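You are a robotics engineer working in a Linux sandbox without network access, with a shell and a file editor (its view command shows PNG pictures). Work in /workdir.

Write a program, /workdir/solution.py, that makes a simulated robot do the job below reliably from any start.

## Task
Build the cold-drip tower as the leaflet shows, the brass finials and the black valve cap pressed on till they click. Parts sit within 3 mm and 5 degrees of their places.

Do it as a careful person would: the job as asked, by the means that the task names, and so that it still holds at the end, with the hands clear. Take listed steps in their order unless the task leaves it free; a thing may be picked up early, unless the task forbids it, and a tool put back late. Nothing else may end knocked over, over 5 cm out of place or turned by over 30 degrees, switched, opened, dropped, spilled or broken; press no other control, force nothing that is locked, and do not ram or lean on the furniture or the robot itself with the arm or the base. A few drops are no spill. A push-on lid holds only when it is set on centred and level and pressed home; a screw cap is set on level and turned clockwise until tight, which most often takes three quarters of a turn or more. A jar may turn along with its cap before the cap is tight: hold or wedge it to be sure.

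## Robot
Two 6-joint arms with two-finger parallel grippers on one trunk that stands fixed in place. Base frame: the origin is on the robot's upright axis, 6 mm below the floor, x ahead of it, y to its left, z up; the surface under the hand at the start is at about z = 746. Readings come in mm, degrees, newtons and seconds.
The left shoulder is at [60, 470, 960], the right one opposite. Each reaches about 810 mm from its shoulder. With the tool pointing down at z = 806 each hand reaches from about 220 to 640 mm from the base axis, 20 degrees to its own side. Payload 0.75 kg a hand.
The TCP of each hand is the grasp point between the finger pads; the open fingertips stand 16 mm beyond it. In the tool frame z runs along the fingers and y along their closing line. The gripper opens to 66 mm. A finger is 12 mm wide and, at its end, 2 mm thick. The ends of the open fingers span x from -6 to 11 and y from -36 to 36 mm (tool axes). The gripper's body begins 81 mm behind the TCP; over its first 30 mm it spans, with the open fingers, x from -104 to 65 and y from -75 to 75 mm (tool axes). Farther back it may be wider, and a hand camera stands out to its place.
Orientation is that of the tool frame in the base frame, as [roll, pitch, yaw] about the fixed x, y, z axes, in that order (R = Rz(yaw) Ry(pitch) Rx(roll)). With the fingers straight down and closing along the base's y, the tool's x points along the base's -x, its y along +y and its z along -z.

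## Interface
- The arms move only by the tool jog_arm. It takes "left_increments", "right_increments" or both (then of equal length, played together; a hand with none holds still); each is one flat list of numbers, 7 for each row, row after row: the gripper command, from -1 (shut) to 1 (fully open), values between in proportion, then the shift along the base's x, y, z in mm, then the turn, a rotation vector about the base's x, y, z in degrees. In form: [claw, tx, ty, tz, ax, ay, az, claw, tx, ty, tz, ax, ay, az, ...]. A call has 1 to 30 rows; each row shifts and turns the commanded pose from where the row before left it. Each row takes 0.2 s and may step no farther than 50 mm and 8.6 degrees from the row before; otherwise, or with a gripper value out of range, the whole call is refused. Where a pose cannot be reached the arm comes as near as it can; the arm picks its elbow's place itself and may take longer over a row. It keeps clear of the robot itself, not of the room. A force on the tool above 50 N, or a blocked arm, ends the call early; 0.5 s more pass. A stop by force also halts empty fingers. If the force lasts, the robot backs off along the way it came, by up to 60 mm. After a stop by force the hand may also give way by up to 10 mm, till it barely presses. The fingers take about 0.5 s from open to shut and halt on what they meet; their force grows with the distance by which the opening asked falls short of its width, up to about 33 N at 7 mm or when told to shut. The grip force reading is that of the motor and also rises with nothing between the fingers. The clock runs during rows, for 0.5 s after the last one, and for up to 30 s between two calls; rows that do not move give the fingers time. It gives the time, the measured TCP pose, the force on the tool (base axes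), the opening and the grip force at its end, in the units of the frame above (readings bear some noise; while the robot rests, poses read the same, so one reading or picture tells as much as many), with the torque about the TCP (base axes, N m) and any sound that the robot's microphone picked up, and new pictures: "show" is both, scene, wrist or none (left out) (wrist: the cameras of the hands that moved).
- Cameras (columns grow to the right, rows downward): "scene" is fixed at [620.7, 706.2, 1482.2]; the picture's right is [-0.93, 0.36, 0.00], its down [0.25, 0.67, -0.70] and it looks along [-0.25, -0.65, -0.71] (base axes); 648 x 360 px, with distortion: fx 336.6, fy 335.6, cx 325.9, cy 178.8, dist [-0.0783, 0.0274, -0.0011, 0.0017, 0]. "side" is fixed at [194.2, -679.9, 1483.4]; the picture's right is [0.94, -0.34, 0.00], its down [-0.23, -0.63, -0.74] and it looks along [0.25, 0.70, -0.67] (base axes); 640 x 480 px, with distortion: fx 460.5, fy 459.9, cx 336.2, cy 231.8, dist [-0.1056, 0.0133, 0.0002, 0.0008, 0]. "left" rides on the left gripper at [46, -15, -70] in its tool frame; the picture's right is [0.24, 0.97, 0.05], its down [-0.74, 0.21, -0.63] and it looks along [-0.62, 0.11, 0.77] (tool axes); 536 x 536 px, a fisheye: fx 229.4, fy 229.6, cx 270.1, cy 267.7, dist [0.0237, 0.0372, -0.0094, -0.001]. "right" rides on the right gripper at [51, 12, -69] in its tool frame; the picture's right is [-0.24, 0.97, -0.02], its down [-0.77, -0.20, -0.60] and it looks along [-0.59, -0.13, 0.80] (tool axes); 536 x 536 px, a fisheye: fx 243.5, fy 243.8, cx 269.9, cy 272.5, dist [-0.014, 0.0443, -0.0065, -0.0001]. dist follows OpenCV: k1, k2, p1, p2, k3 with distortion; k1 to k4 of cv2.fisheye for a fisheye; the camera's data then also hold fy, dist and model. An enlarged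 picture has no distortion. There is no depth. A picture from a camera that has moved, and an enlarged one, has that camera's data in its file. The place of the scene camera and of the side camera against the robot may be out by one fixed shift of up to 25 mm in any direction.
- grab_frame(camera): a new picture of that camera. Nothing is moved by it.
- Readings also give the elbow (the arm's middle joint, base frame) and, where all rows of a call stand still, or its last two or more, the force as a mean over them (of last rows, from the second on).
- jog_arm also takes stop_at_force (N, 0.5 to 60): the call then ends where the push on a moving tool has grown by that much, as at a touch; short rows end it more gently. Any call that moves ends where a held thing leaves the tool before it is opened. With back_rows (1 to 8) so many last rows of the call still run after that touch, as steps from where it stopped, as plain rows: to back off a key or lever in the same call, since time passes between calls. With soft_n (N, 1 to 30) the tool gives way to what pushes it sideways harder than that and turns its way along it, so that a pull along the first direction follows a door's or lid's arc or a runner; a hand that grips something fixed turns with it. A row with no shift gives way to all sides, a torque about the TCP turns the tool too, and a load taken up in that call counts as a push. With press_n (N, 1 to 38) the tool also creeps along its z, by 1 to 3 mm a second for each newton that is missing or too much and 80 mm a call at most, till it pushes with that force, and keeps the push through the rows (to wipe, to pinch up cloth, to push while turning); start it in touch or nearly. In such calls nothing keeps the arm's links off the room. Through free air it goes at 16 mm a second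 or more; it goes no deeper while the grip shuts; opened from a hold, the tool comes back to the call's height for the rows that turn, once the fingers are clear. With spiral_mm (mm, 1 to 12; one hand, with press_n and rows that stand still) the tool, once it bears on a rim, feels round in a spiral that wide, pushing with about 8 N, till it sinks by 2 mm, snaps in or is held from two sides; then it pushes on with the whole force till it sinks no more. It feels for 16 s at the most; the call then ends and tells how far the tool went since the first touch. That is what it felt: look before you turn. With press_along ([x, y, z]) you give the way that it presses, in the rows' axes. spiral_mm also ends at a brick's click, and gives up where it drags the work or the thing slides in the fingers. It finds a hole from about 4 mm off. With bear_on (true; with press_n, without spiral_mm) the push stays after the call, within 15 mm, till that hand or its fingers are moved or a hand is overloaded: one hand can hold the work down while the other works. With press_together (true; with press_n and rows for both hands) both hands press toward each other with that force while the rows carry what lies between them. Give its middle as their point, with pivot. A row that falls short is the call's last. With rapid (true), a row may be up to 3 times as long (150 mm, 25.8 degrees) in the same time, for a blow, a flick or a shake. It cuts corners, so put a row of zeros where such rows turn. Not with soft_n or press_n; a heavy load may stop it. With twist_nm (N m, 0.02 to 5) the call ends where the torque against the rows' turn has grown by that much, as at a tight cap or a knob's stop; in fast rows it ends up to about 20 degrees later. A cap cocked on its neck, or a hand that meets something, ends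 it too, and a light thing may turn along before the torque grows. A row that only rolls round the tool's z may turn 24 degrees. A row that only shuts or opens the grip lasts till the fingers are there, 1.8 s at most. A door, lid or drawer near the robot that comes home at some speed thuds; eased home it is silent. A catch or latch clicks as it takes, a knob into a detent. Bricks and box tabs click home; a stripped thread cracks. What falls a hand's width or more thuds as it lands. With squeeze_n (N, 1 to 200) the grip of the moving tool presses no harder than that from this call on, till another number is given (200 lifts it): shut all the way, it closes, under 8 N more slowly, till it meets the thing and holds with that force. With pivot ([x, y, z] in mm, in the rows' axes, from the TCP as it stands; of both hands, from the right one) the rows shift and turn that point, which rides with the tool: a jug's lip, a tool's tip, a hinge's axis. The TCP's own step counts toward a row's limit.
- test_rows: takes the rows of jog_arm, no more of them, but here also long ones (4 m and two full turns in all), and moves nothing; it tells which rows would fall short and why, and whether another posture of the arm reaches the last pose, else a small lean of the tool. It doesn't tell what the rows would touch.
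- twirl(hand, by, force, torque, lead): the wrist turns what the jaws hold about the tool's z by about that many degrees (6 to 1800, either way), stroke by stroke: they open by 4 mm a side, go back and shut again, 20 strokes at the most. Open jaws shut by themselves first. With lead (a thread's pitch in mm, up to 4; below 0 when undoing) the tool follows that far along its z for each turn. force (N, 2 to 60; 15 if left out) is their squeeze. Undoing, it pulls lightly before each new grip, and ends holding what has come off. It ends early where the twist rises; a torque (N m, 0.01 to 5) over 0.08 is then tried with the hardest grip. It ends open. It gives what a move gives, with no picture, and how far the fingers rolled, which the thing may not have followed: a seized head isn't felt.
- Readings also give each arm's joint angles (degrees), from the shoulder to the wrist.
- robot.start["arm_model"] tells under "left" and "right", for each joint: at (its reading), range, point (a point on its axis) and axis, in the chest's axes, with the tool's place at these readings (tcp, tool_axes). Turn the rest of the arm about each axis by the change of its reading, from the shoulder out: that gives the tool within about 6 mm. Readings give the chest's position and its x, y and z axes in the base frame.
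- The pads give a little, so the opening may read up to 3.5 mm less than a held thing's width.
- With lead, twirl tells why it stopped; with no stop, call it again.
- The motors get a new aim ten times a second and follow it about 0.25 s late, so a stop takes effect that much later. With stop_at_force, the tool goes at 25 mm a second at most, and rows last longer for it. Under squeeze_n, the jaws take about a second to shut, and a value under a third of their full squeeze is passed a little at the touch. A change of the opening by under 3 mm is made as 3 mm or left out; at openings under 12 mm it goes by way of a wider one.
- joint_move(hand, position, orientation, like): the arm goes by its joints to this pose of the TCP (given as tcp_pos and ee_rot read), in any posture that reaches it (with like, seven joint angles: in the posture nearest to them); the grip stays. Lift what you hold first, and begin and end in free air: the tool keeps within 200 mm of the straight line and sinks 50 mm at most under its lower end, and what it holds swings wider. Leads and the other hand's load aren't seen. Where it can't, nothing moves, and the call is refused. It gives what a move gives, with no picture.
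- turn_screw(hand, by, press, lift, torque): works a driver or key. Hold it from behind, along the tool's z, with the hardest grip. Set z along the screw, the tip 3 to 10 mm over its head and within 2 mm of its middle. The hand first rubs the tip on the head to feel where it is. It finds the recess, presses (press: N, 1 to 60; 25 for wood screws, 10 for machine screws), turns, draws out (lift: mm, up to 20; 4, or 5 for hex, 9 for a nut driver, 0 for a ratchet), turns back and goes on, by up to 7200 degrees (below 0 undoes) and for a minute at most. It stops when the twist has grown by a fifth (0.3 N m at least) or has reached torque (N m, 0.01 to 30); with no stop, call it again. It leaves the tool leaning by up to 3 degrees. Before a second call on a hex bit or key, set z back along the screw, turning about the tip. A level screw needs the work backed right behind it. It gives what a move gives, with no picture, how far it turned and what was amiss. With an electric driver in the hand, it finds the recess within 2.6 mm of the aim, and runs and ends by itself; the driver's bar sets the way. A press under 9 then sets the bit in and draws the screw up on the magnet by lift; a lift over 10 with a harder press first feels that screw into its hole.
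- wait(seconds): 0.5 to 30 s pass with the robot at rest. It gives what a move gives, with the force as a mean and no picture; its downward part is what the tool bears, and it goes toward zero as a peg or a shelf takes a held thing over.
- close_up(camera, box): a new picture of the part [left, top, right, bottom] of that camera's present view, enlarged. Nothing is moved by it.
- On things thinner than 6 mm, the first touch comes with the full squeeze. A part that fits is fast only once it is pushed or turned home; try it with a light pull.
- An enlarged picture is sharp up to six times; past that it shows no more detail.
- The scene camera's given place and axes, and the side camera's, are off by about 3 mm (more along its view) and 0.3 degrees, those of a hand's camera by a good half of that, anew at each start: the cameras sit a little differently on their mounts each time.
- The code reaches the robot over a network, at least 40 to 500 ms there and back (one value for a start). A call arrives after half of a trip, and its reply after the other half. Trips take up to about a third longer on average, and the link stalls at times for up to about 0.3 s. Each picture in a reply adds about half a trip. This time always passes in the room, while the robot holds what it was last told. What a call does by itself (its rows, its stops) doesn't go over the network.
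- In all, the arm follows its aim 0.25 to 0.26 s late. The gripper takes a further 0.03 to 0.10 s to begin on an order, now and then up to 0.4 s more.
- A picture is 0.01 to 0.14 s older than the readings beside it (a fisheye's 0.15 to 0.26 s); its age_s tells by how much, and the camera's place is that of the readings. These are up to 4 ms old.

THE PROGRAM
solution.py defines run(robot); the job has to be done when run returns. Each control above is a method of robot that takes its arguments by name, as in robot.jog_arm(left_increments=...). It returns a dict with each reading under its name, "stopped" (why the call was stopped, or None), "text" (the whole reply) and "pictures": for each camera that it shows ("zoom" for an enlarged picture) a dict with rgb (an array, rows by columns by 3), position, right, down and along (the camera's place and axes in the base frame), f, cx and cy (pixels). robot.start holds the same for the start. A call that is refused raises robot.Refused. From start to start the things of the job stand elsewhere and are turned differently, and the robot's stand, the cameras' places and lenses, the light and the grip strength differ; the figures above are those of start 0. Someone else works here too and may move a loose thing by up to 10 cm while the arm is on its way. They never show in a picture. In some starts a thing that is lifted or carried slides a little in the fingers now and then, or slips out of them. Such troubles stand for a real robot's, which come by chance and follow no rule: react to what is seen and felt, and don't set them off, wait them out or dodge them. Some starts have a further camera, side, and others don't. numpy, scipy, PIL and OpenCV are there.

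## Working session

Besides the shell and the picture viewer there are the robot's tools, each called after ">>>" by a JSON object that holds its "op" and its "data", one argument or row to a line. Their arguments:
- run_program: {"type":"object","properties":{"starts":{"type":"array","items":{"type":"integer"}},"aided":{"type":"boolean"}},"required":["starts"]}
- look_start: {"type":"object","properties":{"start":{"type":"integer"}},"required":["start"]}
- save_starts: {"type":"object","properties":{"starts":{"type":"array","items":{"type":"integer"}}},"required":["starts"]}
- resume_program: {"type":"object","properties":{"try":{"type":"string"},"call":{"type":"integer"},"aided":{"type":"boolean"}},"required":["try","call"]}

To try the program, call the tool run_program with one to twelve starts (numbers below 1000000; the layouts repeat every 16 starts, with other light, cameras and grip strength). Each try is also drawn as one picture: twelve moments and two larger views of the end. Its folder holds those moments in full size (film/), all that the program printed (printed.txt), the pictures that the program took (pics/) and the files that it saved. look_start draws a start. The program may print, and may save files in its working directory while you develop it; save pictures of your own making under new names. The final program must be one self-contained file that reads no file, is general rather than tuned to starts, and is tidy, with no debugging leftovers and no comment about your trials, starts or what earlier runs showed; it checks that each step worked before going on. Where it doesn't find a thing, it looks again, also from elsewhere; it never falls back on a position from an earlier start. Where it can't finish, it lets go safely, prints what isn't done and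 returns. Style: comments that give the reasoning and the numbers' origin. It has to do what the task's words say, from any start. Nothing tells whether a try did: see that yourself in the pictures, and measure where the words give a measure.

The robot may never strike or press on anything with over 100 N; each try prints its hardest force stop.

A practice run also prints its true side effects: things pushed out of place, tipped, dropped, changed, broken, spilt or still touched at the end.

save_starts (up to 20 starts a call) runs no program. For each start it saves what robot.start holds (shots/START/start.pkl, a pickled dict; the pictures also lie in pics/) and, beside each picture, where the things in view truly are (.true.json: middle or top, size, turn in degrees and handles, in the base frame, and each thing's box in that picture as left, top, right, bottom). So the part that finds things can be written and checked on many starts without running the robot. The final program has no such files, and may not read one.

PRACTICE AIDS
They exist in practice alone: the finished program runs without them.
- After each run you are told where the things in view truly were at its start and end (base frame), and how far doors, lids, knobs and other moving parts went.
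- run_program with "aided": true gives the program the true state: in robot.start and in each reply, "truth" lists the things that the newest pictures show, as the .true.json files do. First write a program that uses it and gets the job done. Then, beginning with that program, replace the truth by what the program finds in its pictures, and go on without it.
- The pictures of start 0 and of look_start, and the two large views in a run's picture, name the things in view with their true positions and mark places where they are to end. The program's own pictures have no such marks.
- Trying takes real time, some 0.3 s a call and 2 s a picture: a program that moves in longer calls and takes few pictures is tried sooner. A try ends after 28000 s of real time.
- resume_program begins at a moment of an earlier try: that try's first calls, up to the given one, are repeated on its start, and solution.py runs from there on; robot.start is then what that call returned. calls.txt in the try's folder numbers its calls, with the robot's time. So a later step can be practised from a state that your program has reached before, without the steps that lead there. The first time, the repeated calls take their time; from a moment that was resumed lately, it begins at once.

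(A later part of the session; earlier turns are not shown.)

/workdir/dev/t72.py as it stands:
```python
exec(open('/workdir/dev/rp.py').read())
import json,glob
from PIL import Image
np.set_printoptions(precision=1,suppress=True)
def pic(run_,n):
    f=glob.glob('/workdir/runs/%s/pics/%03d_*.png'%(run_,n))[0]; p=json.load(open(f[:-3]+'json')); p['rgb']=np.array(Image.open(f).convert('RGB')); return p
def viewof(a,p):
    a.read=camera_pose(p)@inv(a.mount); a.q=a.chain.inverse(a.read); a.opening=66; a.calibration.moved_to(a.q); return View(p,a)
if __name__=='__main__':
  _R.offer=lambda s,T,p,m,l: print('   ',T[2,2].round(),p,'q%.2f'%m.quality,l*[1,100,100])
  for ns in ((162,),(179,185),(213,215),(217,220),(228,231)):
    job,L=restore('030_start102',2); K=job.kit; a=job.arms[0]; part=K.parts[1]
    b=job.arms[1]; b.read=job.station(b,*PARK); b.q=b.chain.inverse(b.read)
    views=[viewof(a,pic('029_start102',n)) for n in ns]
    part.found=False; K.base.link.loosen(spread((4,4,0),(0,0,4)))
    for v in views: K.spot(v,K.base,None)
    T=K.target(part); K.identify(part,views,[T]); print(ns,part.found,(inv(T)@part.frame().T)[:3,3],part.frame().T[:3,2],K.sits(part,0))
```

```bash
cd /workdir && sed -n 135,200p src/d_vision.py; grep -n "def confirm" -A48 src/h_job.py
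```

```text
    def __init__(self, view, shape, expected, covariance, visible=None):
        self.view, self.shape, self.expected, self.visible = view, shape, expected, visible or view.shows
        self.covariance = covariance + np.diag(spread(0.03, 0.03) ** 2)
        self.quality, self.count, self.T = 0.0, 0, expected
        middle = apply(expected, UP * shape.height / 2)
        self.per_mm = view.lens.f[0] / (np.linalg.norm(middle) if view.lens.model else max(middle[2], 20))
        self.fine = np.hypot(0.8, 0.2 * self.per_mm)    # pixels: the edges' blur, and the shapes' own error

    def edges(self, T, detail=14):
        eye = inv(T)[:3, 3]
        spacing = max((self.shape.radius + self.shape.height / 3) / detail, 2.5 / self.per_mm)
        points, tangents = self.shape.edges(eye, spacing)
        own = ~self.shape.hides(points, eye, -0.4)
        keep = own & self.visible(apply(T, points))
        self.share = keep.sum() / max(own.sum(), 1)
        if 5 < keep.sum() < 20 and detail < 20:         # little of it shows, as of a post under its shelf
            return self.edges(T, 2 * detail)
        return points[keep], tangents[keep]

    def evidence(self):
        """The length of edge (in cells of 5 pixels) that the match explains, less a part of what it calls for.

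        With it come the share that is found of all its edges, and of those in the direction that fares worst:
        any two parallel lines make a rod's sides, but not its ends.
        """
        points, tangents = self.edges(self.T, 100)
        if self.count < 12 or not len(points):
            return np.zeros(3)
        pixels, normals, _ = self.view.trace(self.T, points, tangents)
        offsets, strength = self.view.nearest_edges(pixels, normals, 1.5 * self.fine)
        called = shares(pixels, 5)
        found = called * strength * np.exp(-0.5 * (offsets / (1.5 * self.fine)) ** 2)
        explained = found.sum() - 0.3 * called.sum()
        # A knob's outline is much the same either way up, so its socket's rim decides, unless seen edge on.
        # Of a real rim 60 % or more is found; highlights on a dome mimic up to 45 %.
        rim = np.isclose(np.linalg.norm(points, axis=1), SOCKET)
        if rim.sum() > 5:
            steepness = np.clip(-unit(inv(self.T)[:3, 3])[2] - 0.15, 0, 0.5)
            explained += 4 * steepness * (found[rim].sum() / called[rim].sum() - 0.52) * called.sum()
        facing = np.array([(normals @ heading(angle)[:2]) ** 2 for angle in np.arange(0, 180, 5) * DEG])
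        return np.array([explained, found.sum() / called.sum(), (facing @ found / (facing @ called + 1e-6)).min()])

    def search(self):
        """Tries poses from all over the range of doubt and refines the best few."""
        points, tangents = self.edges(self.expected)
        self.count = len(points)
        if self.count < 12:
            return self
        pixels, normals, J = self.view.trace(self.expected, points, tangents)
        root = np.linalg.cholesky(self.covariance)
        modes = np.linalg.svd(np.einsum("ni,nij->nj", normals, J) @ root, compute_uv=False) / np.sqrt(len(points))
        tolerance = self.fine
        while np.maximum(1, 5 * modes / tolerance).prod() > 8000:
            tolerance *= 1.2
        starts = [np.zeros(6)]
        if modes[0] > self.fine:
            count = int(3 * np.maximum(1, 5 * modes / tolerance).prod()) + 200
            draws = np.random.default_rng(0).normal(0, 1.3, (count, 6))
            twists, few = draws @ root.T, slice(None, None, len(points) // 110 + 1)
            shifts = (twists.astype(np.float32) @ J[few].reshape(-1, 6).T.astype(np.float32)).reshape(count, -1, 2)
            merit = self.view.support(shifts + pixels[few].astype(np.float32), normals[few], tolerance).mean(1)
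            for _ in range(4):
                best = merit.argmax()
                starts.append(twists[best])
                apart = ((shifts[:, ::4] - shifts[best, ::4]) * normals[few][::4]).sum(2)
186:    def confirm(self, part, offers, glimpses=()):
187-        """Settles, in enlarged pictures from two sides, which of the poses on offer the part has, if any."""
188-        offers, part.found = np.array(offers), False
189-        for _ in range(4):
190-            if part.found or not len(offers):
191-                break
192-            middles = offers[:, :3, 3] + offers[:, :3, 2] * part.shape.height / 2
193-            close = np.linalg.norm(middles - middles[0], axis=1) < 30
194-            arm, hull = self.free_arms(middles[0])[0], apply(offers[0], hull_points(part))
195-            self.make_way(arm, middles[0])
196-            views = [arm.view(padded(hull, 16)) for turn in (55, -55) if self.peer(arm, hull, 250, turn, 25)]
197-            self.kit.identify(part, [*views, *glimpses], list(offers[close][:4]))
198-            REC.identified(self, part, views, offers[0]) #DEV
199-            offers = offers[~close]
200-        return part.found
201-
202-    def drag(self, arm, goal):
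203-        """Short strokes, each pulling harder by as much as the last fell behind.
204-
205-        The hand bears down with some 5 N, more if it rides up: enough to stay hooked, too little to jam the base.
206-        """
207-        force, stroke = -2 * UP, PLAY
208-        for _ in range(30):
209-            left = (goal - arm.frame().T)[:3, 3] * [1, 1, 0]
210-            if np.linalg.norm(left) < 6 or left @ force < 0 and np.linalg.norm(left) < 20 or np.linalg.norm(force) > 22:
211-                break
212-            aim = pose(-unit(left) * max(np.linalg.norm(left) - stroke, 0)) @ goal
213-            arm.line(aim, 4, push=force)
214-            behind = (aim - arm.frame().T)[:3, 3]
215-            force = force + behind * [0.3, 0.3, 0.8] + 0.3 * UP * (arm.force[2] - 5)
216-            force[2], stroke = np.clip(force[2], -6, 2), max(20 - 2 * np.linalg.norm(behind), 8)
217-            print("  towed", -behind, "%.1f %.1f" % (np.hypot(*force[:2]), force[2]), arm.force) #DEV
218-        arm.line(arm.frame().T, push=0 * UP)
219-
220-    def draw_base(self, base, towing):
221-        """Slides the base within easy reach of both arms, unless that has been given up, and looks at it."""
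222-        for _ in range(3 * towing):
223-            shift = (self.planner.site() - base.frame().T[:3, 3]) * [1, 1, 0]
224-            print("shift", shift) #DEV
225-            if np.linalg.norm(shift) < 25:
226-                break
227-            arm, hook = self.planner.tow(shift)
228-            self.approach(arm, base, hook)
229-            arm.line(base.frame().T @ hook, 2, push=-4 * UP)
230-            before = pose(PLAY * unit(shift)) @ arm.frame().T
231-            try:
232-                self.drag(arm, pose(shift) @ before)
233-            finally:
234-                moved = (arm.frame().T - before)[:3, 3] * [1, 1, 0]
```

>>> {"op": "run_program", "data": {
  "starts": [200,201,202,203,204,205,206,207,208,209],
  "aided": false
}}

```text
start 200: the program ran to its end; ended at 1452 s after 805 calls; force stops 0; side effects: none; picture: runs/033_start200/film.png
truly, at the start (base frame, mm): drip tower base middle [477.0, 97.0, 743.0], turned -79.0 degrees; dark post middle [519.0, 470.0, 801.0], turned -25.0 degrees; pale post middle [445.0, 482.0, 804.0], turned 95.0 degrees; dark post middle [517.0, 416.0, 801.0], turned -138.0 degrees; pale post middle [450.0, 433.0, 804.0], turned 87.0 degrees; dark post middle [516.0, 362.0, 801.0], turned -32.0 degrees; pale post middle [471.0, 339.0, 804.0], turned -17.0 degrees; tower shelf middle [352.0, 397.0, 763.0], turned -88.0 degrees; tower shelf middle [354.0, -227.0, 763.0], turned -92.0 degrees; drip carafe middle [507.0, -74.0, 785.0], turned 147.0 degrees; grounds cylinder middle [424.0, -100.0, 781.0], turned 16.0 degrees; drip sieve middle [499.0, 243.0, 774.0], turned -65.0 degrees; shower dish middle [342.0, -97.0, 755.0], turned 99.0 degrees; water tank middle [527.0,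 -189.0, 788.0], turned -133.0 degrees; valve stem middle [446.0, 320.0, 791.0], turned 76.0 degrees; tank lid middle [403.0, -368.0, 739.0], turned -100.0 degrees
truly, at the end (base frame, mm): drip tower base middle [350.0, 79.0, 743.0], turned -74.0 degrees; dark post middle [319.0, 12.0, 806.0], turned -86.0 degrees; pale post middle [289.0, 120.0, 914.0], turned 40.0 degrees; dark post middle [397.0, 92.0, 806.0], turned 180.0 degrees; pale post middle [398.0, 92.0, 914.0], turned 44.0 degrees; dark post middle [289.0, 120.0, 806.0], turned -76.0 degrees; pale post middle [319.0, 12.0, 914.0], turned -81.0 degrees; tower shelf middle [351.0, 79.0, 852.0], turned -74.0 degrees; tower shelf middle [351.0, 79.0, 955.0], turned -74.0 degrees; drip carafe middle [334.0, 75.0, 789.0], turned 167.0 degrees; grounds cylinder middle [336.0, 74.0, 876.0], turned 33.0 degrees; drip sieve middle [336.0, 73.0, 873.0], turned -90.0 degrees; shower dish middle [336.0, 74.0, 913.0], turned 108.0 degrees; water tank middle [335.0, 74.0, 990.0], turned -91.0 degrees; valve stem middle [335.0, 74.0, 1007.0], turned 44.0 degrees; tank lid middle [335.0, 74.0, 1034.0], turned -54.0 degrees
The tower is built.

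start 201: the program ran to its end; ended at 1486 s after 776 calls; force stops 0; side effects: none; picture: runs/033_start201/film.png
truly, at the start (base frame, mm): drip tower base middle [563.0, 156.0, 749.0], turned -59.0 degrees; dark post middle [587.0, 539.0, 807.0], turned -23.0 degrees; pale post middle [525.0, 545.0, 810.0], turned 112.0 degrees; dark post middle [594.0, 486.0, 807.0], turned -49.0 degrees; pale post middle [557.0, 472.0, 810.0], turned -175.0 degrees; dark post middle [602.0, 432.0, 807.0], turned 93.0 degrees; pale post middle [562.0, 406.0, 810.0], turned 55.0 degrees; tower shelf middle [414.0, 434.0, 769.0], turned -168.0 degrees; tower shelf middle [506.0, -209.0, 769.0], turned -65.0 degrees; drip carafe middle [684.0, -168.0, 791.0], turned 106.0 degrees; grounds cylinder middle [557.0, -80.0, 787.0], turned 55.0 degrees; drip sieve middle [606.0, 355.0, 781.0], turned -82.0 degrees; shower dish middle [658.0, -289.0, 761.0], turned -105.0 degrees; water tank middle [640.0, -71.0, 794.0], turned -20.0 degrees; valve stem middle [540.0, 379.0, 797.0], turned 145.0 degrees; tank lid middle [469.0, -96.0, 761.0], turned 84.0 degrees
truly, at the end (base frame, mm): drip tower base middle [487.0, 69.0, 749.0], turned -60.0 degrees; dark post middle [529.0, 94.0, 812.0], turned -70.0 degrees; pale post middle [417.0, 93.0, 920.0], turned 57.0 degrees; dark post middle [417.0, 93.0, 812.0], turned -97.0 degrees; pale post middle [529.0, 94.0, 920.0], turned 136.0 degrees; dark post middle [473.0, -3.0, 812.0], turned 31.0 degrees; pale post middle [473.0, -3.0, 920.0], turned 62.0 degrees; tower shelf middle [473.0, 45.0, 858.0], turned -180.0 degrees; tower shelf middle [487.0, 70.0, 961.0], turned -60.0 degrees; drip carafe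 middle [472.0, 61.0, 795.0], turned 133.0 degrees; grounds cylinder middle [473.0, 62.0, 882.0], turned 70.0 degrees; drip sieve middle [472.0, 63.0, 879.0], turned -154.0 degrees; shower dish middle [473.0, 62.0, 919.0], turned -60.0 degrees; water tank middle [474.0, 62.0, 996.0], turned 7.0 degrees; valve stem middle [474.0, 62.0, 1013.0], turned 141.0 degrees; tank lid middle [474.0, 63.0, 1040.0], turned 113.0 degrees
The tower is built.

start 202: the program ran to its end; ended at 1610 s after 826 calls; force stops 0; side effects: none; picture: runs/033_start202/film.png
truly, at the start (base frame, mm): drip tower base middle [515.0, -5.0, 748.0], turned -77.0 degrees; dark post middle [678.0, 383.0, 812.0], turned -59.0 degrees; pale post middle [603.0, 412.0, 815.0], turned 88.0 degrees; dark post middle [675.0, 324.0, 812.0], turned -14.0 degrees; pale post middle [615.0, 299.0, 815.0], turned 153.0 degrees; dark post middle [672.0, 265.0, 812.0], turned 20.0 degrees; pale post middle [586.0, 255.0, 815.0], turned 112.0 degrees; tower shelf middle [488.0, 327.0, 771.0], turned -49.0 degrees; tower shelf middle [448.0, -348.0, 771.0], turned -82.0 degrees; drip carafe middle [615.0, -293.0, 794.0], turned -108.0 degrees; grounds cylinder middle [489.0, -161.0, 790.0], turned -119.0 degrees; drip sieve middle [666.0, 174.0, 783.0], turned 112.0 degrees; shower dish middle [568.0, -398.0, 762.0], turned 30.0 degrees; water tank middle [597.0, -154.0, 798.0], turned 60.0 degrees; valve stem middle [594.0, 221.0, 801.0], turned -130.0 degrees; tank lid middle [391.0, -175.0, 761.0], turned -171.0 degrees
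truly, at the end (base frame, mm): drip tower base middle [439.0, 31.0, 748.0], turned -76.0 degrees; dark post middle [372.0, 77.0, 817.0], turned -123.0 degrees; pale post middle [372.0, 78.0, 936.0], turned 42.0 degrees; dark post middle [403.0, -41.0, 817.0], turned -69.0 degrees; pale post middle [491.0, 45.0, 936.0], turned 125.0 degrees; dark post middle [491.0, 45.0, 817.0], turned 2.0 degrees; pale post middle [403.0, -41.0, 936.0], turned 87.0 degrees; tower shelf middle [439.0, 31.0, 868.0], turned -75.0 degrees; tower shelf middle [439.0, 32.0, 981.0], turned -76.0 degrees; drip carafe middle [422.0, 27.0, 798.0], turned -76.0 degrees; grounds cylinder middle [421.0, 28.0, 894.0], turned -102.0 degrees; drip sieve middle [421.0, 27.0, 891.0], turned 59.0 degrees; shower dish middle [421.0, 28.0, 934.0], turned 75.0 degrees; water tank middle [422.0, 27.0, 1019.0], turned 82.0 degrees; valve stem middle [422.0, 27.0, 1037.0], turned -176.0 degrees; tank lid middle [422.0, 27.0, 1067.0], turned -159.0 degrees
The tower is built.

start 203: the program ran to its end; ended at 1500 s after 798 calls; force stops 0; side effects: none; picture: runs/033_start203/film.png
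truly, at the start (base frame, mm): drip tower base middle [593.0, 38.0, 751.0], turned -119.0 degrees; dark post middle [636.0, 429.0, 812.0], turned 61.0 degrees; pale post middle [579.0, 412.0, 815.0], turned -81.0 degrees; dark post middle [636.0, 373.0, 812.0], turned 113.0 degrees; pale post middle [579.0, 351.0, 815.0], turned -77.0 degrees; dark post middle [637.0, 318.0, 812.0], turned 84.0 degrees; pale post middle [581.0, 294.0, 815.0], turned -35.0 degrees; tower shelf middle [451.0, 380.0, 773.0], turned -10.0 degrees; tower shelf middle [413.0, -264.0, 773.0], turned -55.0 degrees; drip carafe middle [602.0, -156.0, 795.0], turned -153.0 degrees; grounds cylinder middle [490.0, -138.0, 791.0], turned -92.0 degrees; drip sieve middle [619.0, 237.0, 784.0], turned -31.0 degrees; shower dish middle [583.0, -360.0, 764.0], turned 14.0 degrees; water tank middle [575.0, -240.0, 798.0], turned -118.0 degrees; valve stem middle [567.0, 271.0, 801.0], turned 169.0 degrees; tank lid middle [399.0, -135.0, 764.0], turned 169.0 degrees
truly, at the end (base frame, mm): drip tower base middle [463.0, 17.0, 751.0], turned -117.0 degrees; dark post middle [508.0, -6.0, 817.0], turned 9.0 degrees; pale post middle [445.0, 90.0, 929.0], turned -120.0 degrees; dark post middle [444.0, 91.0, 817.0], turned 71.0 degrees; pale post middle [509.0, -5.0, 929.0], turned -111.0 degrees; dark post middle [392.0, -13.0, 817.0], turned 45.0 degrees; pale post middle [393.0, -13.0, 929.0], turned -22.0 degrees; tower shelf middle [448.0, 41.0, 865.0], turned 3.0 degrees; tower shelf middle [448.0, 41.0, 971.0], turned 3.0 degrees; drip carafe middle [447.0, 23.0, 799.0], turned -131.0 degrees; grounds cylinder middle [448.0, 25.0, 889.0], turned -76.0 degrees; drip sieve middle [449.0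, 24.0, 886.0], turned -107.0 degrees; shower dish middle [449.0, 26.0, 927.0], turned 54.0 degrees; water tank middle [449.0, 24.0, 1007.0], turned -110.0 degrees; valve stem middle [449.0, 24.0, 1025.0], turned 111.0 degrees; tank lid middle [449.0, 23.0, 1052.0], turned 149.0 degrees
The tower is built.

start 204: the program ran to its end; ended at 1524 s after 815 calls; force stops 0; side effects: none; picture: runs/033_start204/film.png
truly, at the start (base frame, mm): drip tower base middle [522.0, -82.0, 752.0], turned -8.0 degrees; dark post middle [611.0, 282.0, 812.0], turned 110.0 degrees; pale post middle [566.0, 285.0, 814.0], turned 111.0 degrees; dark post middle [611.0, 227.0, 812.0], turned -89.0 degrees; pale post middle [532.0, 236.0, 814.0], turned 22.0 degrees; dark post middle [611.0, 172.0, 812.0], turned 46.0 degrees; pale post middle [565.0, 152.0, 814.0], turned 84.0 degrees; tower shelf middle [436.0, 234.0, 773.0], turned -88.0 degrees; tower shelf middle [361.0, -442.0, 773.0], turned -132.0 degrees; drip carafe middle [572.0, -270.0, 795.0], turned -107.0 degrees; grounds cylinder middle [440.0, -280.0, 791.0], turned -33.0 degrees; drip sieve middle [595.0, 97.0, 784.0], turned 37.0 degrees; shower dish middle [310.0, -246.0, 765.0], turned -26.0 degrees; water tank middle [532.0, -406.0, 798.0], turned 61.0 degrees; valve stem middle [541.0, 127.0, 801.0], turned -114.0 degrees; tank lid middle [549.0, -487.0, 764.0], turned -165.0 degrees
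truly, at the end (base frame, mm): drip tower base middle [417.0, -57.0, 752.0], turned -10.0 degrees; dark post middle [352.0, -96.0, 816.0], turned 65.0 degrees; pale post middle [464.0, -116.0, 927.0], turned 5.0 degrees; dark post middle [464.0, -116.0, 816.0], turned -163.0 degrees; pale post middle [352.0, -96.0, 927.0], turned -24.0 degrees; dark post middle [426.0, -9.0, 816.0], turned 42.0 degrees; pale post middle [426.0, -8.0, 927.0], turned 61.0 degrees; tower shelf middle [426.0, -85.0, 864.0], turned -130.0 degrees; tower shelf middle [427.0, -84.0, 969.0], turned -130.0 degrees; drip carafe middle [413.0, -72.0, 799.0], turned -80.0 degrees; grounds cylinder middle [414.0, -73.0, 888.0], turned -10.0 degrees; drip sieve middle [413.0, -73.0, 885.0], turned -45.0 degrees; shower dish middle [414.0, -73.0, 926.0], turned -19.0 degrees; water tank middle [414.0, -73.0, 1004.0], turned 102.0 degrees; valve stem middle [414.0, -73.0, 1022.0], turned -126.0 degrees; tank lid middle [414.0, -73.0, 1049.0], turned -124.0 degrees
The tower is built.

start 205: the program ran to its end; ended at 1529 s after 864 calls; force stops 0; side effects: none; picture: runs/033_start205/film.png
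truly, at the start (base frame, mm): drip tower base middle [433.0, 9.0, 746.0], turned -78.0 degrees; dark post middle [613.0, 381.0, 801.0], turned 11.0 degrees; pale post middle [568.0, 374.0, 804.0], turned 179.0 degrees; dark post middle [608.0, 330.0, 801.0], turned -156.0 degrees; pale post middle [540.0, 350.0, 804.0], turned 172.0 degrees; dark post middle [602.0, 280.0, 801.0], turned 9.0 degrees; pale post middle [548.0, 309.0, 804.0], turned 150.0 degrees; tower shelf middle [457.0, 322.0, 765.0], turned -115.0 degrees; tower shelf middle [272.0, -289.0, 765.0], turned -104.0 degrees; drip carafe middle [424.0, -273.0, 785.0], turned -133.0 degrees; grounds cylinder middle [358.0, -197.0, 782.0], turned 170.0 degrees; drip sieve middle [602.0, 173.0, 776.0], turned -49.0 degrees; shower dish middle [280.0, -149.0, 758.0], turned 18.0 degrees; water tank middle [450.0, -191.0, 789.0], turned -118.0 degrees; valve stem middle [533.0, 245.0, 791.0], turned 132.0 degrees; tank lid middle [377.0, -444.0, 742.0], turned 106.0 degrees
truly, at the end (base frame, mm): drip tower base middle [388.0, 34.0, 746.0], turned -74.0 degrees; dark post middle [360.0, -29.0, 805.0], turned -38.0 degrees; pale post middle [330.0, 72.0, 908.0], turned 133.0 degrees; dark post middle [330.0, 72.0, 805.0], turned 162.0 degrees; pale post middle [433.0, 47.0, 908.0], turned 134.0 degrees; dark post middle [432.0, 47.0, 805.0], turned -39.0 degrees; pale post middle [360.0, -29.0, 908.0], turned 131.0 degrees; tower shelf middle [371.0, 15.0, 849.0], turned 166.0 degrees; tower shelf middle [371.0, 15.0, 946.0], turned 167.0 degrees; drip carafe middle [374.0, 30.0, 789.0], turned -105.0 degrees; grounds cylinder middle [374.0, 31.0, 872.0], turned -175.0 degrees; drip sieve middle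 [375.0, 32.0, 869.0], turned -83.0 degrees; shower dish middle [374.0, 31.0, 907.0], turned 34.0 degrees; water tank middle [375.0, 30.0, 979.0], turned -95.0 degrees; valve stem middle [375.0, 30.0, 996.0], turned 105.0 degrees; tank lid middle [376.0, 30.0, 1021.0], turned 162.0 degrees
The tower is built.

start 206: the program ran to its end; ended at 1481 s after 818 calls; force stops 0; side effects: none; picture: runs/033_start206/film.png
truly, at the start (base frame, mm): drip tower base middle [515.0, -5.0, 750.0], turned -122.0 degrees; dark post middle [612.0, 381.0, 811.0], turned 91.0 degrees; pale post middle [566.0, 392.0, 814.0], turned -158.0 degrees; dark post middle [602.0, 326.0, 811.0], turned -121.0 degrees; pale post middle [548.0, 355.0, 814.0], turned -113.0 degrees; dark post middle [592.0, 271.0, 811.0], turned 54.0 degrees; pale post middle [544.0, 260.0, 814.0], turned 32.0 degrees; tower shelf middle [413.0, 350.0, 771.0], turned -101.0 degrees; tower shelf middle [339.0, -312.0, 771.0], turned -95.0 degrees; drip carafe middle [543.0, -196.0, 794.0], turned 3.0 degrees; grounds cylinder middle [427.0, -182.0, 790.0], turned 127.0 degrees; drip sieve middle [576.0, 165.0, 783.0], turned 159.0 degrees; shower dish middle [333.0, -150.0, 763.0], turned -138.0 degrees; water tank middle [531.0, -286.0, 797.0], turned 117.0 degrees; valve stem middle [513.0, 238.0, 800.0], turned 175.0 degrees; tank lid middle [456.0, -464.0, 746.0], turned -115.0 degrees
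truly, at the end (base frame, mm): drip tower base middle [415.0, -1.0, 750.0], turned -130.0 degrees; dark post middle [339.0, -13.0, 816.0], turned 39.0 degrees; pale post middle [414.0, 77.0, 929.0], turned 161.0 degrees; dark post middle [454.0, -33.0, 816.0], turned -160.0 degrees; pale post middle [454.0, -34.0, 929.0], turned -171.0 degrees; dark post middle [414.0, 77.0, 816.0], turned 24.0 degrees; pale post middle [339.0, -12.0, 929.0], turned -28.0 degrees; tower shelf middle [415.0, -1.0, 864.0], turned -130.0 degrees; tower shelf middle [415.0, 0.0, 971.0], turned -130.0 degrees; drip carafe middle [402.0, 11.0, 798.0], turned 29.0 degrees; grounds cylinder middle [402.0, 11.0, 889.0], turned 144.0 degrees; drip sieve middle [401.0, 12.0, 886.0], turned 105.0 degrees; shower dish middle [402.0, 12.0, 928.0], turned -153.0 degrees; water tank middle [402.0, 11.0, 1007.0], turned 149.0 degrees; valve stem middle [403.0, 11.0, 1025.0], turned 117.0 degrees; tank lid middle [403.0, 10.0, 1053.0], turned -65.0 degrees
The tower is built.

start 207: the program ran to its end; ended at 1503 s after 821 calls; force stops 0; side effects: none; picture: runs/033_start207/film.png
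truly, at the start (base frame, mm): drip tower base middle [445.0, 23.0, 749.0], turned 110.0 degrees; dark post middle [569.0, 476.0, 805.0], turned 43.0 degrees; pale post middle [504.0, 479.0, 807.0], turned 138.0 degrees; dark post middle [580.0, 426.0, 805.0], turned -83.0 degrees; pale post middle [496.0, 408.0, 807.0], turned -100.0 degrees; dark post middle [591.0, 375.0, 805.0], turned 67.0 degrees; pale post middle [544.0, 347.0, 807.0], turned -32.0 degrees; tower shelf middle [423.0, 368.0, 769.0], turned -76.0 degrees; tower shelf middle [450.0, -258.0, 769.0], turned -67.0 degrees; drip carafe middle [654.0, -263.0, 789.0], turned 120.0 degrees; grounds cylinder middle [534.0, -109.0, 785.0], turned -32.0 degrees; drip sieve middle [610.0, 274.0, 779.0], turned -107.0 degrees; shower dish middle [597.0, -310.0, 761.0], turned -38.0 degrees; water tank middle [614.0, -112.0, 792.0], turned 159.0 degrees; valve stem middle [536.0, 320.0, 795.0], turned -97.0 degrees; tank lid middle [413.0, -142.0, 761.0], turned 28.0 degrees
truly, at the end (base frame, mm): drip tower base middle [445.0, 23.0, 749.0], turned 110.0 degrees; dark post middle [470.0, 89.0, 809.0], turned 1.0 degrees; pale post middle [402.0, 6.0, 913.0], turned 86.0 degrees; dark post middle [508.0, -12.0, 809.0], turned -163.0 degrees; pale post middle [470.0, 89.0, 913.0], turned -132.0 degrees; dark post middle [402.0, 6.0, 809.0], turned 26.0 degrees; pale post middle [508.0, -12.0, 913.0], turned -136.0 degrees; tower shelf middle [472.0, 18.0, 854.0], turned -130.0 degrees; tower shelf middle [463.0, 43.0, 952.0], turned -10.0 degrees; drip carafe middle [459.0, 28.0, 793.0], turned 152.0 degrees; grounds cylinder middle [460.0, 28.0, 876.0], turned -18.0 degrees; drip sieve middle [461.0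, 27.0, 874.0], turned -156.0 degrees; shower dish middle [460.0, 28.0, 912.0], turned 1.0 degrees; water tank middle [459.0, 28.0, 985.0], turned 178.0 degrees; valve stem middle [459.0, 28.0, 1002.0], turned -173.0 degrees; tank lid middle [460.0, 28.0, 1027.0], turned 28.0 degrees
The tower is built.

start 208: the program ran to its end; ended at 1778 s after 865 calls; force stops 0; side effects: none; picture: runs/033_start208/film.png
truly, at the start (base frame, mm): drip tower base middle [481.0, 73.0, 757.0], turned 71.0 degrees; dark post middle [501.0, 466.0, 813.0], turned 48.0 degrees; pale post middle [427.0, 460.0, 815.0], turned 156.0 degrees; dark post middle [507.0, 415.0, 813.0], turned -68.0 degrees; pale post middle [442.0, 390.0, 815.0], turned 86.0 degrees; dark post middle [513.0, 364.0, 813.0], turned 170.0 degrees; pale post middle [435.0, 350.0, 815.0], turned -112.0 degrees; tower shelf middle [336.0, 385.0, 777.0], turned -83.0 degrees; tower shelf middle [490.0, -241.0, 772.0], turned -96.0 degrees; drip carafe middle [556.0, -80.0, 797.0], turned -130.0 degrees; grounds cylinder middle [484.0, -114.0, 793.0], turned -163.0 degrees; drip sieve middle [495.0, 282.0, 787.0], turned -176.0 degrees; shower dish middle [401.0, -145.0, 769.0], turned 62.0 degrees; water tank middle [592.0, -157.0, 800.0], turned 13.0 degrees; valve stem middle [454.0, 315.0, 803.0], turned 12.0 degrees; tank lid middle [500.0, -391.0, 754.0], turned 46.0 degrees
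truly, at the end (base frame, mm): drip tower base middle [382.0, 30.0, 757.0], turned 77.0 degrees; dark post middle [438.0, 72.0, 817.0], turned -3.0 degrees; pale post middle [416.0, -32.0, 920.0], turned 102.0 degrees; dark post middle [415.0, -32.0, 817.0], turned -118.0 degrees; pale post middle [438.0, 72.0, 920.0], turned 84.0 degrees; dark post middle [337.0, 40.0, 817.0], turned 127.0 degrees; pale post middle [337.0, 40.0, 920.0], turned -153.0 degrees; tower shelf middle [402.0, 12.0, 861.0], turned -162.0 degrees; tower shelf middle [407.0, 37.0, 958.0], turned -42.0 degrees; drip carafe middle [398.0, 27.0, 801.0], turned -111.0 degrees; grounds cylinder middle [398.0, 27.0, 883.0], turned -148.0 degrees; drip sieve middle [398.0, 27.0, 881.0], turned 143.0 degrees; shower dish middle [398.0, 27.0, 919.0], turned 77.0 degrees; water tank middle [397.0, 25.0, 991.0], turned 35.0 degrees; valve stem middle [397.0, 25.0, 1008.0], turned -40.0 degrees; tank lid middle [397.0, 25.0, 1033.0], turned 63.0 degrees
The tower is built.

start 209: the program ran to its end; ended at 1447 s after 798 calls; force stops 0; side effects: none; picture: runs/033_start209/film.png
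truly, at the start (base frame, mm): drip tower base middle [443.0, -42.0, 743.0], turned -90.0 degrees; dark post middle [606.0, 317.0, 799.0], turned 31.0 degrees; pale post middle [534.0, 323.0, 802.0], turned 133.0 degrees; dark post middle [603.0, 265.0, 799.0], turned -165.0 degrees; pale post middle [519.0, 261.0, 802.0], turned 168.0 degrees; dark post middle [599.0, 213.0, 799.0], turned -124.0 degrees; pale post middle [527.0, 208.0, 802.0], turned 27.0 degrees; tower shelf middle [438.0, 257.0, 761.0], turned -7.0 degrees; tower shelf middle [336.0, -388.0, 762.0], turned 81.0 degrees; drip carafe middle [501.0, -243.0, 783.0], turned -133.0 degrees; grounds cylinder middle [404.0, -237.0, 780.0], turned -154.0 degrees; drip sieve middle [596.0, 100.0, 773.0], turned 144.0 degrees; shower dish middle [338.0, -212.0, 755.0], turned -26.0 degrees; water tank middle [473.0, -390.0, 787.0], turned 150.0 degrees; valve stem middle [530.0, 174.0, 789.0], turned 46.0 degrees; tank lid middle [512.0, -499.0, 744.0], turned -179.0 degrees
truly, at the end (base frame, mm): drip tower base middle [406.0, -10.0, 743.0], turned -91.0 degrees; dark post middle [361.0, 45.0, 804.0], turned -11.0 degrees; pale post middle [454.0, -11.0, 909.0], turned 101.0 degrees; dark post middle [454.0, -11.0, 804.0], turned 163.0 degrees; pale post middle [361.0, 45.0, 909.0], turned 138.0 degrees; dark post middle [359.0, -64.0, 804.0], turned -158.0 degrees; pale post middle [359.0, -63.0, 909.0], turned -5.0 degrees; tower shelf middle [406.0, -10.0, 849.0], turned -91.0 degrees; tower shelf middle [384.0, -23.0, 948.0], turned 149.0 degrees; drip carafe middle [391.0, -9.0, 787.0], turned -106.0 degrees; grounds cylinder middle [392.0, -10.0, 871.0], turned -124.0 degrees; drip sieve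 middle [392.0, -10.0, 869.0], turned 102.0 degrees; shower dish middle [392.0, -10.0, 907.0], turned -15.0 degrees; water tank middle [393.0, -10.0, 982.0], turned -166.0 degrees; valve stem middle [393.0, -10.0, 998.0], turned 46.0 degrees; tank lid middle [394.0, -9.0, 1025.0], turned -21.0 degrees
The tower is built.
```

```bash
cd /workdir && cp solution.py dev/final_033.py && python3 dev/ends.py 033 && cat dev/ends.py | head -30; ls runs/033_start200 runs/033_start200/film
```

```text
# ends.py RUNNO: per run, the last film frame (enlarged middle) and the last zoom picture
import sys,glob,cv2,numpy as np
ims=[]
for d in sorted(glob.glob('/workdir/runs/%s_start*'%sys.argv[1])):
    im=cv2.imread(sorted(glob.glob(d+'/film/*.png'))[-1])
    cv2.putText(im,d.split('_')[-1],(5,20),0,.7,(0,255,0),2); ims.append(im)
while len(ims)%3: ims.append(ims[0]*0)
cv2.imwrite('/workdir/out/m.png',np.vstack([np.hstack(ims[i:i+3]) for i in range(0,len(ims),3)]))
runs/033_start200:
calls.txt
film
film.png
pics
printed.txt
solution.py

runs/033_start200/film:
00_0s.png
01_47s.png
02_121s.png
03_172s.png
04_244s.png
05_343s.png
06_533s.png
07_732s.png
08_904s.png
09_1059s.png
10_1307s.png
11_1452s.png
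```

View /workdir/out/m.png

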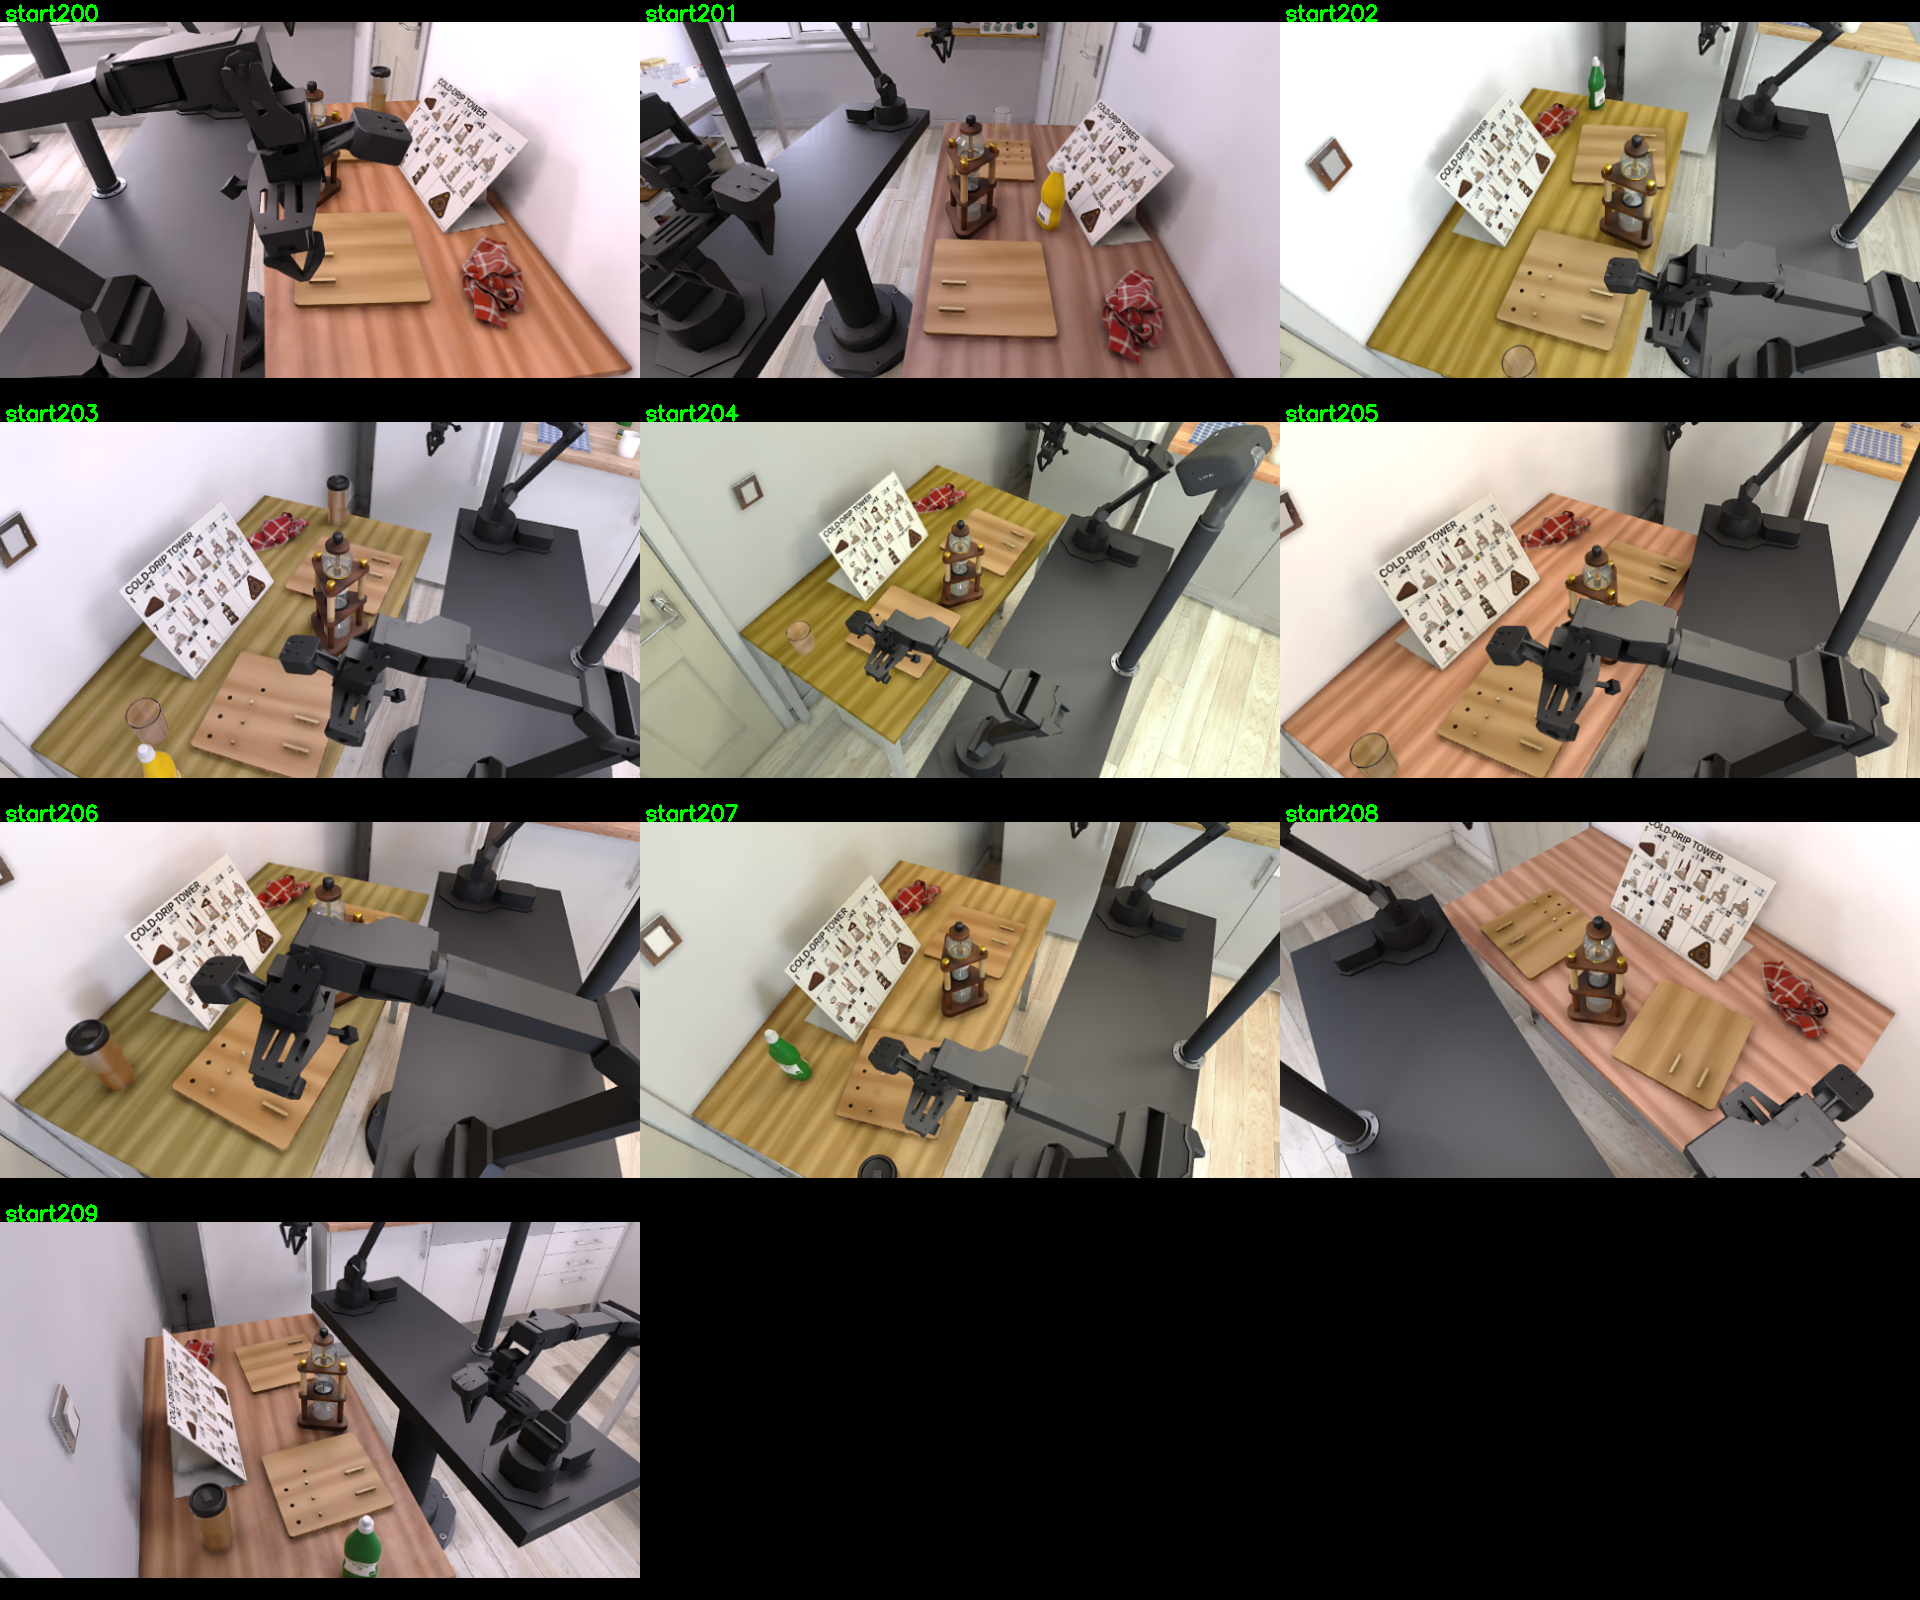

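View /workdir/runs/033_start203/film.png

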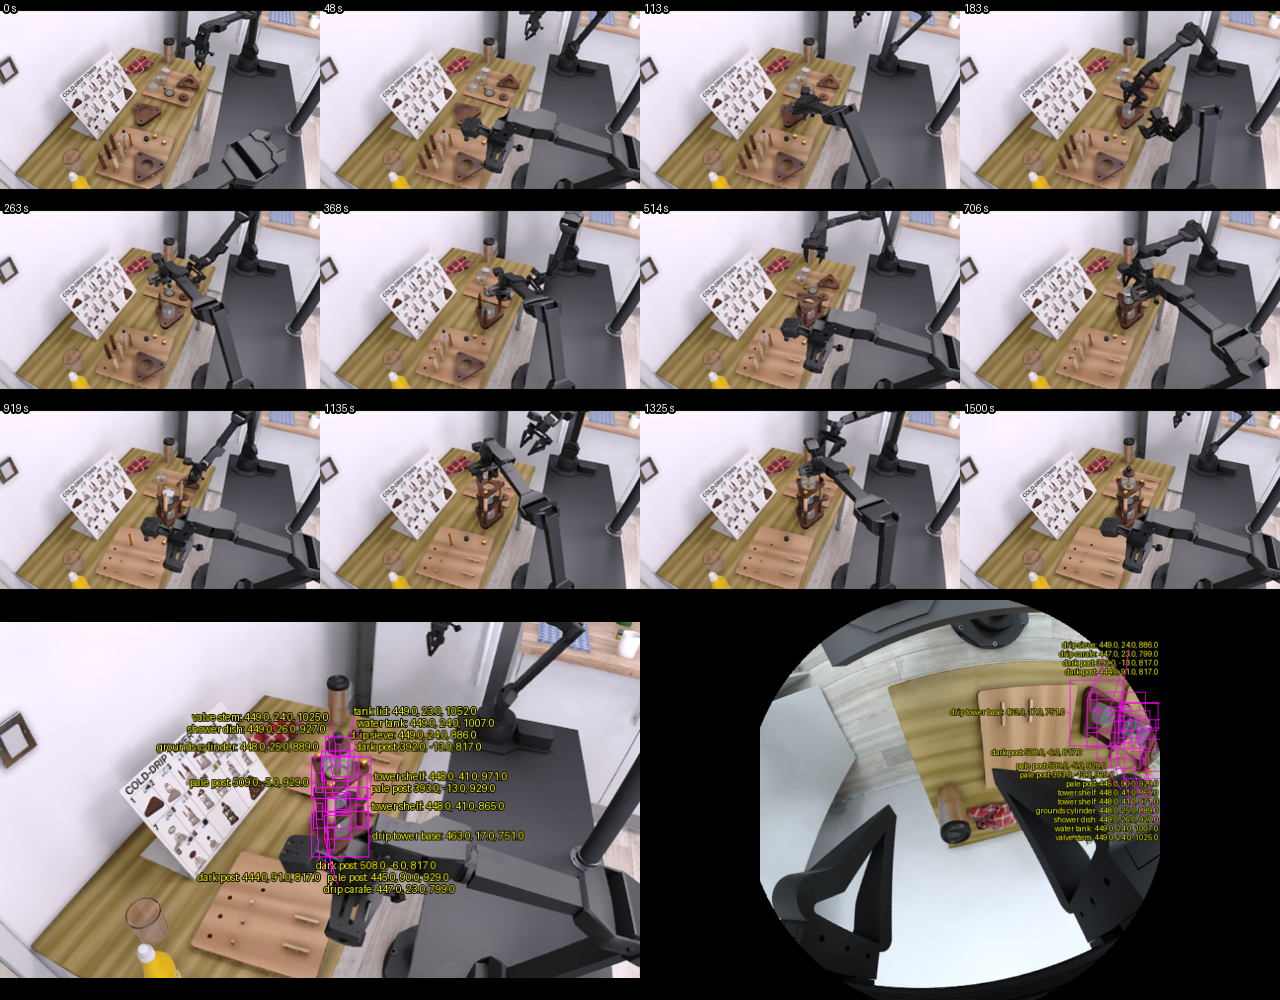

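```bash
cd /workdir && tail -n 25 runs/033_start200/calls.txt | cut -c1-200; ls runs/033_start200/pics | tail -8; cat runs/033_start200/printed.txt | cut -c1-200; for d in runs/033_start*; do echo $d $(grep -ci click $d/calls.txt) $(grep -ci "thud" $d/calls.txt) $(grep -ci "left the\|leaves\|slip" $d/calls.txt); done; cat dev/shadow.py | head -70
```

```text
781 1405.2 s jog_arm
782 1407.6 s jog_arm
783 1410.9 s jog_arm
784 1413.3 s jog_arm
785 1413.7 s close_up
786 1414.3 s close_up
787 1416.7 s joint_move
788 1418.7 s joint_move
789 1419.0 s close_up
790 1421.0 s jog_arm
791 1423.1 s jog_arm
792 1424.9 s jog_arm
793 1426.5 s jog_arm
794 1428.6 s jog_arm
795 1430.4 s jog_arm
796 1432.2 s jog_arm
797 1434.0 s jog_arm
798 1435.7 s jog_arm
799 1437.5 s jog_arm
800 1440.9 s jog_arm
801 1442.7 s jog_arm
802 1446.0 s jog_arm
803 1447.8 s jog_arm
804 1449.8 s joint_move
805 1452.5 s joint_move
834_zoom.json
834_zoom.png
843_zoom.json
843_zoom.png
844_zoom.json
844_zoom.png
847_zoom.json
847_zoom.png
The tower is built.
runs/033_start200 0 0 0
runs/033_start201 0 0 0
runs/033_start202 0 0 0
runs/033_start203 0 0 0
runs/033_start204 0 0 0
runs/033_start205 0 0 0
runs/033_start206 0 0 0
runs/033_start207 0 0 0
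runs/033_start208 0 0 0
runs/033_start209 0 0 0
# shadow.py RUN : replays a final-build run offline from its pictures (motions ideal); trace -> out/shadow.txt, overlays -> out/sh/
__name__='x'; exec(open('/workdir/dev/t72.py').read())
import shutil,traceback
run_=sys.argv[1]; st=int(run_.split('start')[1])
start=pickle.load(open('/workdir/shots/%d/start.pkl'%st,'rb'))
NS=sorted({int(f.split('/')[-1].split('_')[0]) for f in glob.glob('/workdir/runs/%s/pics/*.png'%run_)}-{0})
shutil.rmtree('/workdir/runs/sh',1); os.makedirs('/workdir/runs/sh'); os.chdir('/workdir/runs/sh')
STOP,RESUME,DROP,SEED=99,None,0,0
exec(open('/workdir/dev/rec.py').read())
r=_R(); r.start=start; REC=_Rec(r); REC.f=open('trace.txt','w')
def _at(s,q): s.q=s.aim=np.array(q); s.read=s.command=s.chain.forward(q); s.calibration.moved_to(s.q)
def _line(s,T,pace=6,push=None):
    q=s.calibration.readings_for(T,s.q[3])
    if q is None: raise Trouble('out of reach')
    _at(s,q); s.clicks+=push is not None and push[2]<-11 and s.claw==-1
def _grip(s,o): s.claw=float(np.clip(o/33-1,-1,1)); s.opening=min(o,66) or GRIPS[job.kit.parts[REC.step].kind][0]*job.belief.scale-1
def _view(s,points=None):
    if not NS: raise SystemExit
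    REC.n=NS.pop(0); p=pic(run_,REC.n); T=camera_pose(p)@inv(s.mount); d=np.linalg.norm((T-s.read)[:3,3])
    if d>25: print('   (pose differs by %.0f)'%d)
    _at(s,s.chain.inverse(T,s.q[3])); s.read=T; return View(p,s)
Arm.swing=Arm.glide=_at; Arm.line=_line; Arm.grip=_grip; Arm.view=_view
job=Job(r)
try: job.build(); print(job.undone)
except SystemExit: pass
except Exception: print(traceback.format_exc()[-700:])
```

```bash
cd /workdir && grep -n "click" src/*.py | cut -c1-170; python3 - <<'E'
import glob,cv2,numpy as np
ims=[]
for d in sorted(glob.glob('runs/033_start*')):
    fs=sorted(glob.glob(d+'/pics/*_zoom.png'),key=lambda f:int(f.split('/')[-1].split('_')[0]))
    big=cv2.imread(d+'/film.png')
    for f in fs[-2:]:
        im=cv2.resize(cv2.imread(f),(300,300)); cv2.putText(im,d[-3:],(5,20),0,.7,(0,255,0),2); ims.append(im)
cv2.imwrite('out/m.png',np.vstack([np.hstack(ims[i:i+4]) for i in range(0,20,4)]))
E
```

```text
src/a_geom.py:6:place while the other hand's camera watches; finials and cap are pressed till they click. Every step is
src/f_arm.py:30:        self.clicks = 0
src/f_arm.py:45:        self.clicks += any(sound in reply.get("heard", "") for sound in ("click", "snap"))
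src/h_job.py:445:        """Bears on the part with shut fingers, harder and harder, till it clicks."""
src/h_job.py:455:            print("  press", arm.side[0], push, slid, arm.force, arm.clicks) #DEV
src/h_job.py:456:            if arm.clicks or arm.force[2] > 38 or np.linalg.norm(slid) > 6:     # the stiffest fits take about 28 N
src/h_job.py:461:    def clicked(self):
src/h_job.py:462:        return any(arm.clicks for arm in self.arms)
src/h_job.py:475:            if self.clicked():
src/h_job.py:479:        if not self.clicked():
src/h_job.py:480:            self.undone.append("a %s is on, but was not heard to click" % part.kind)
src/h_job.py:510:            arm.clicks = 0
```

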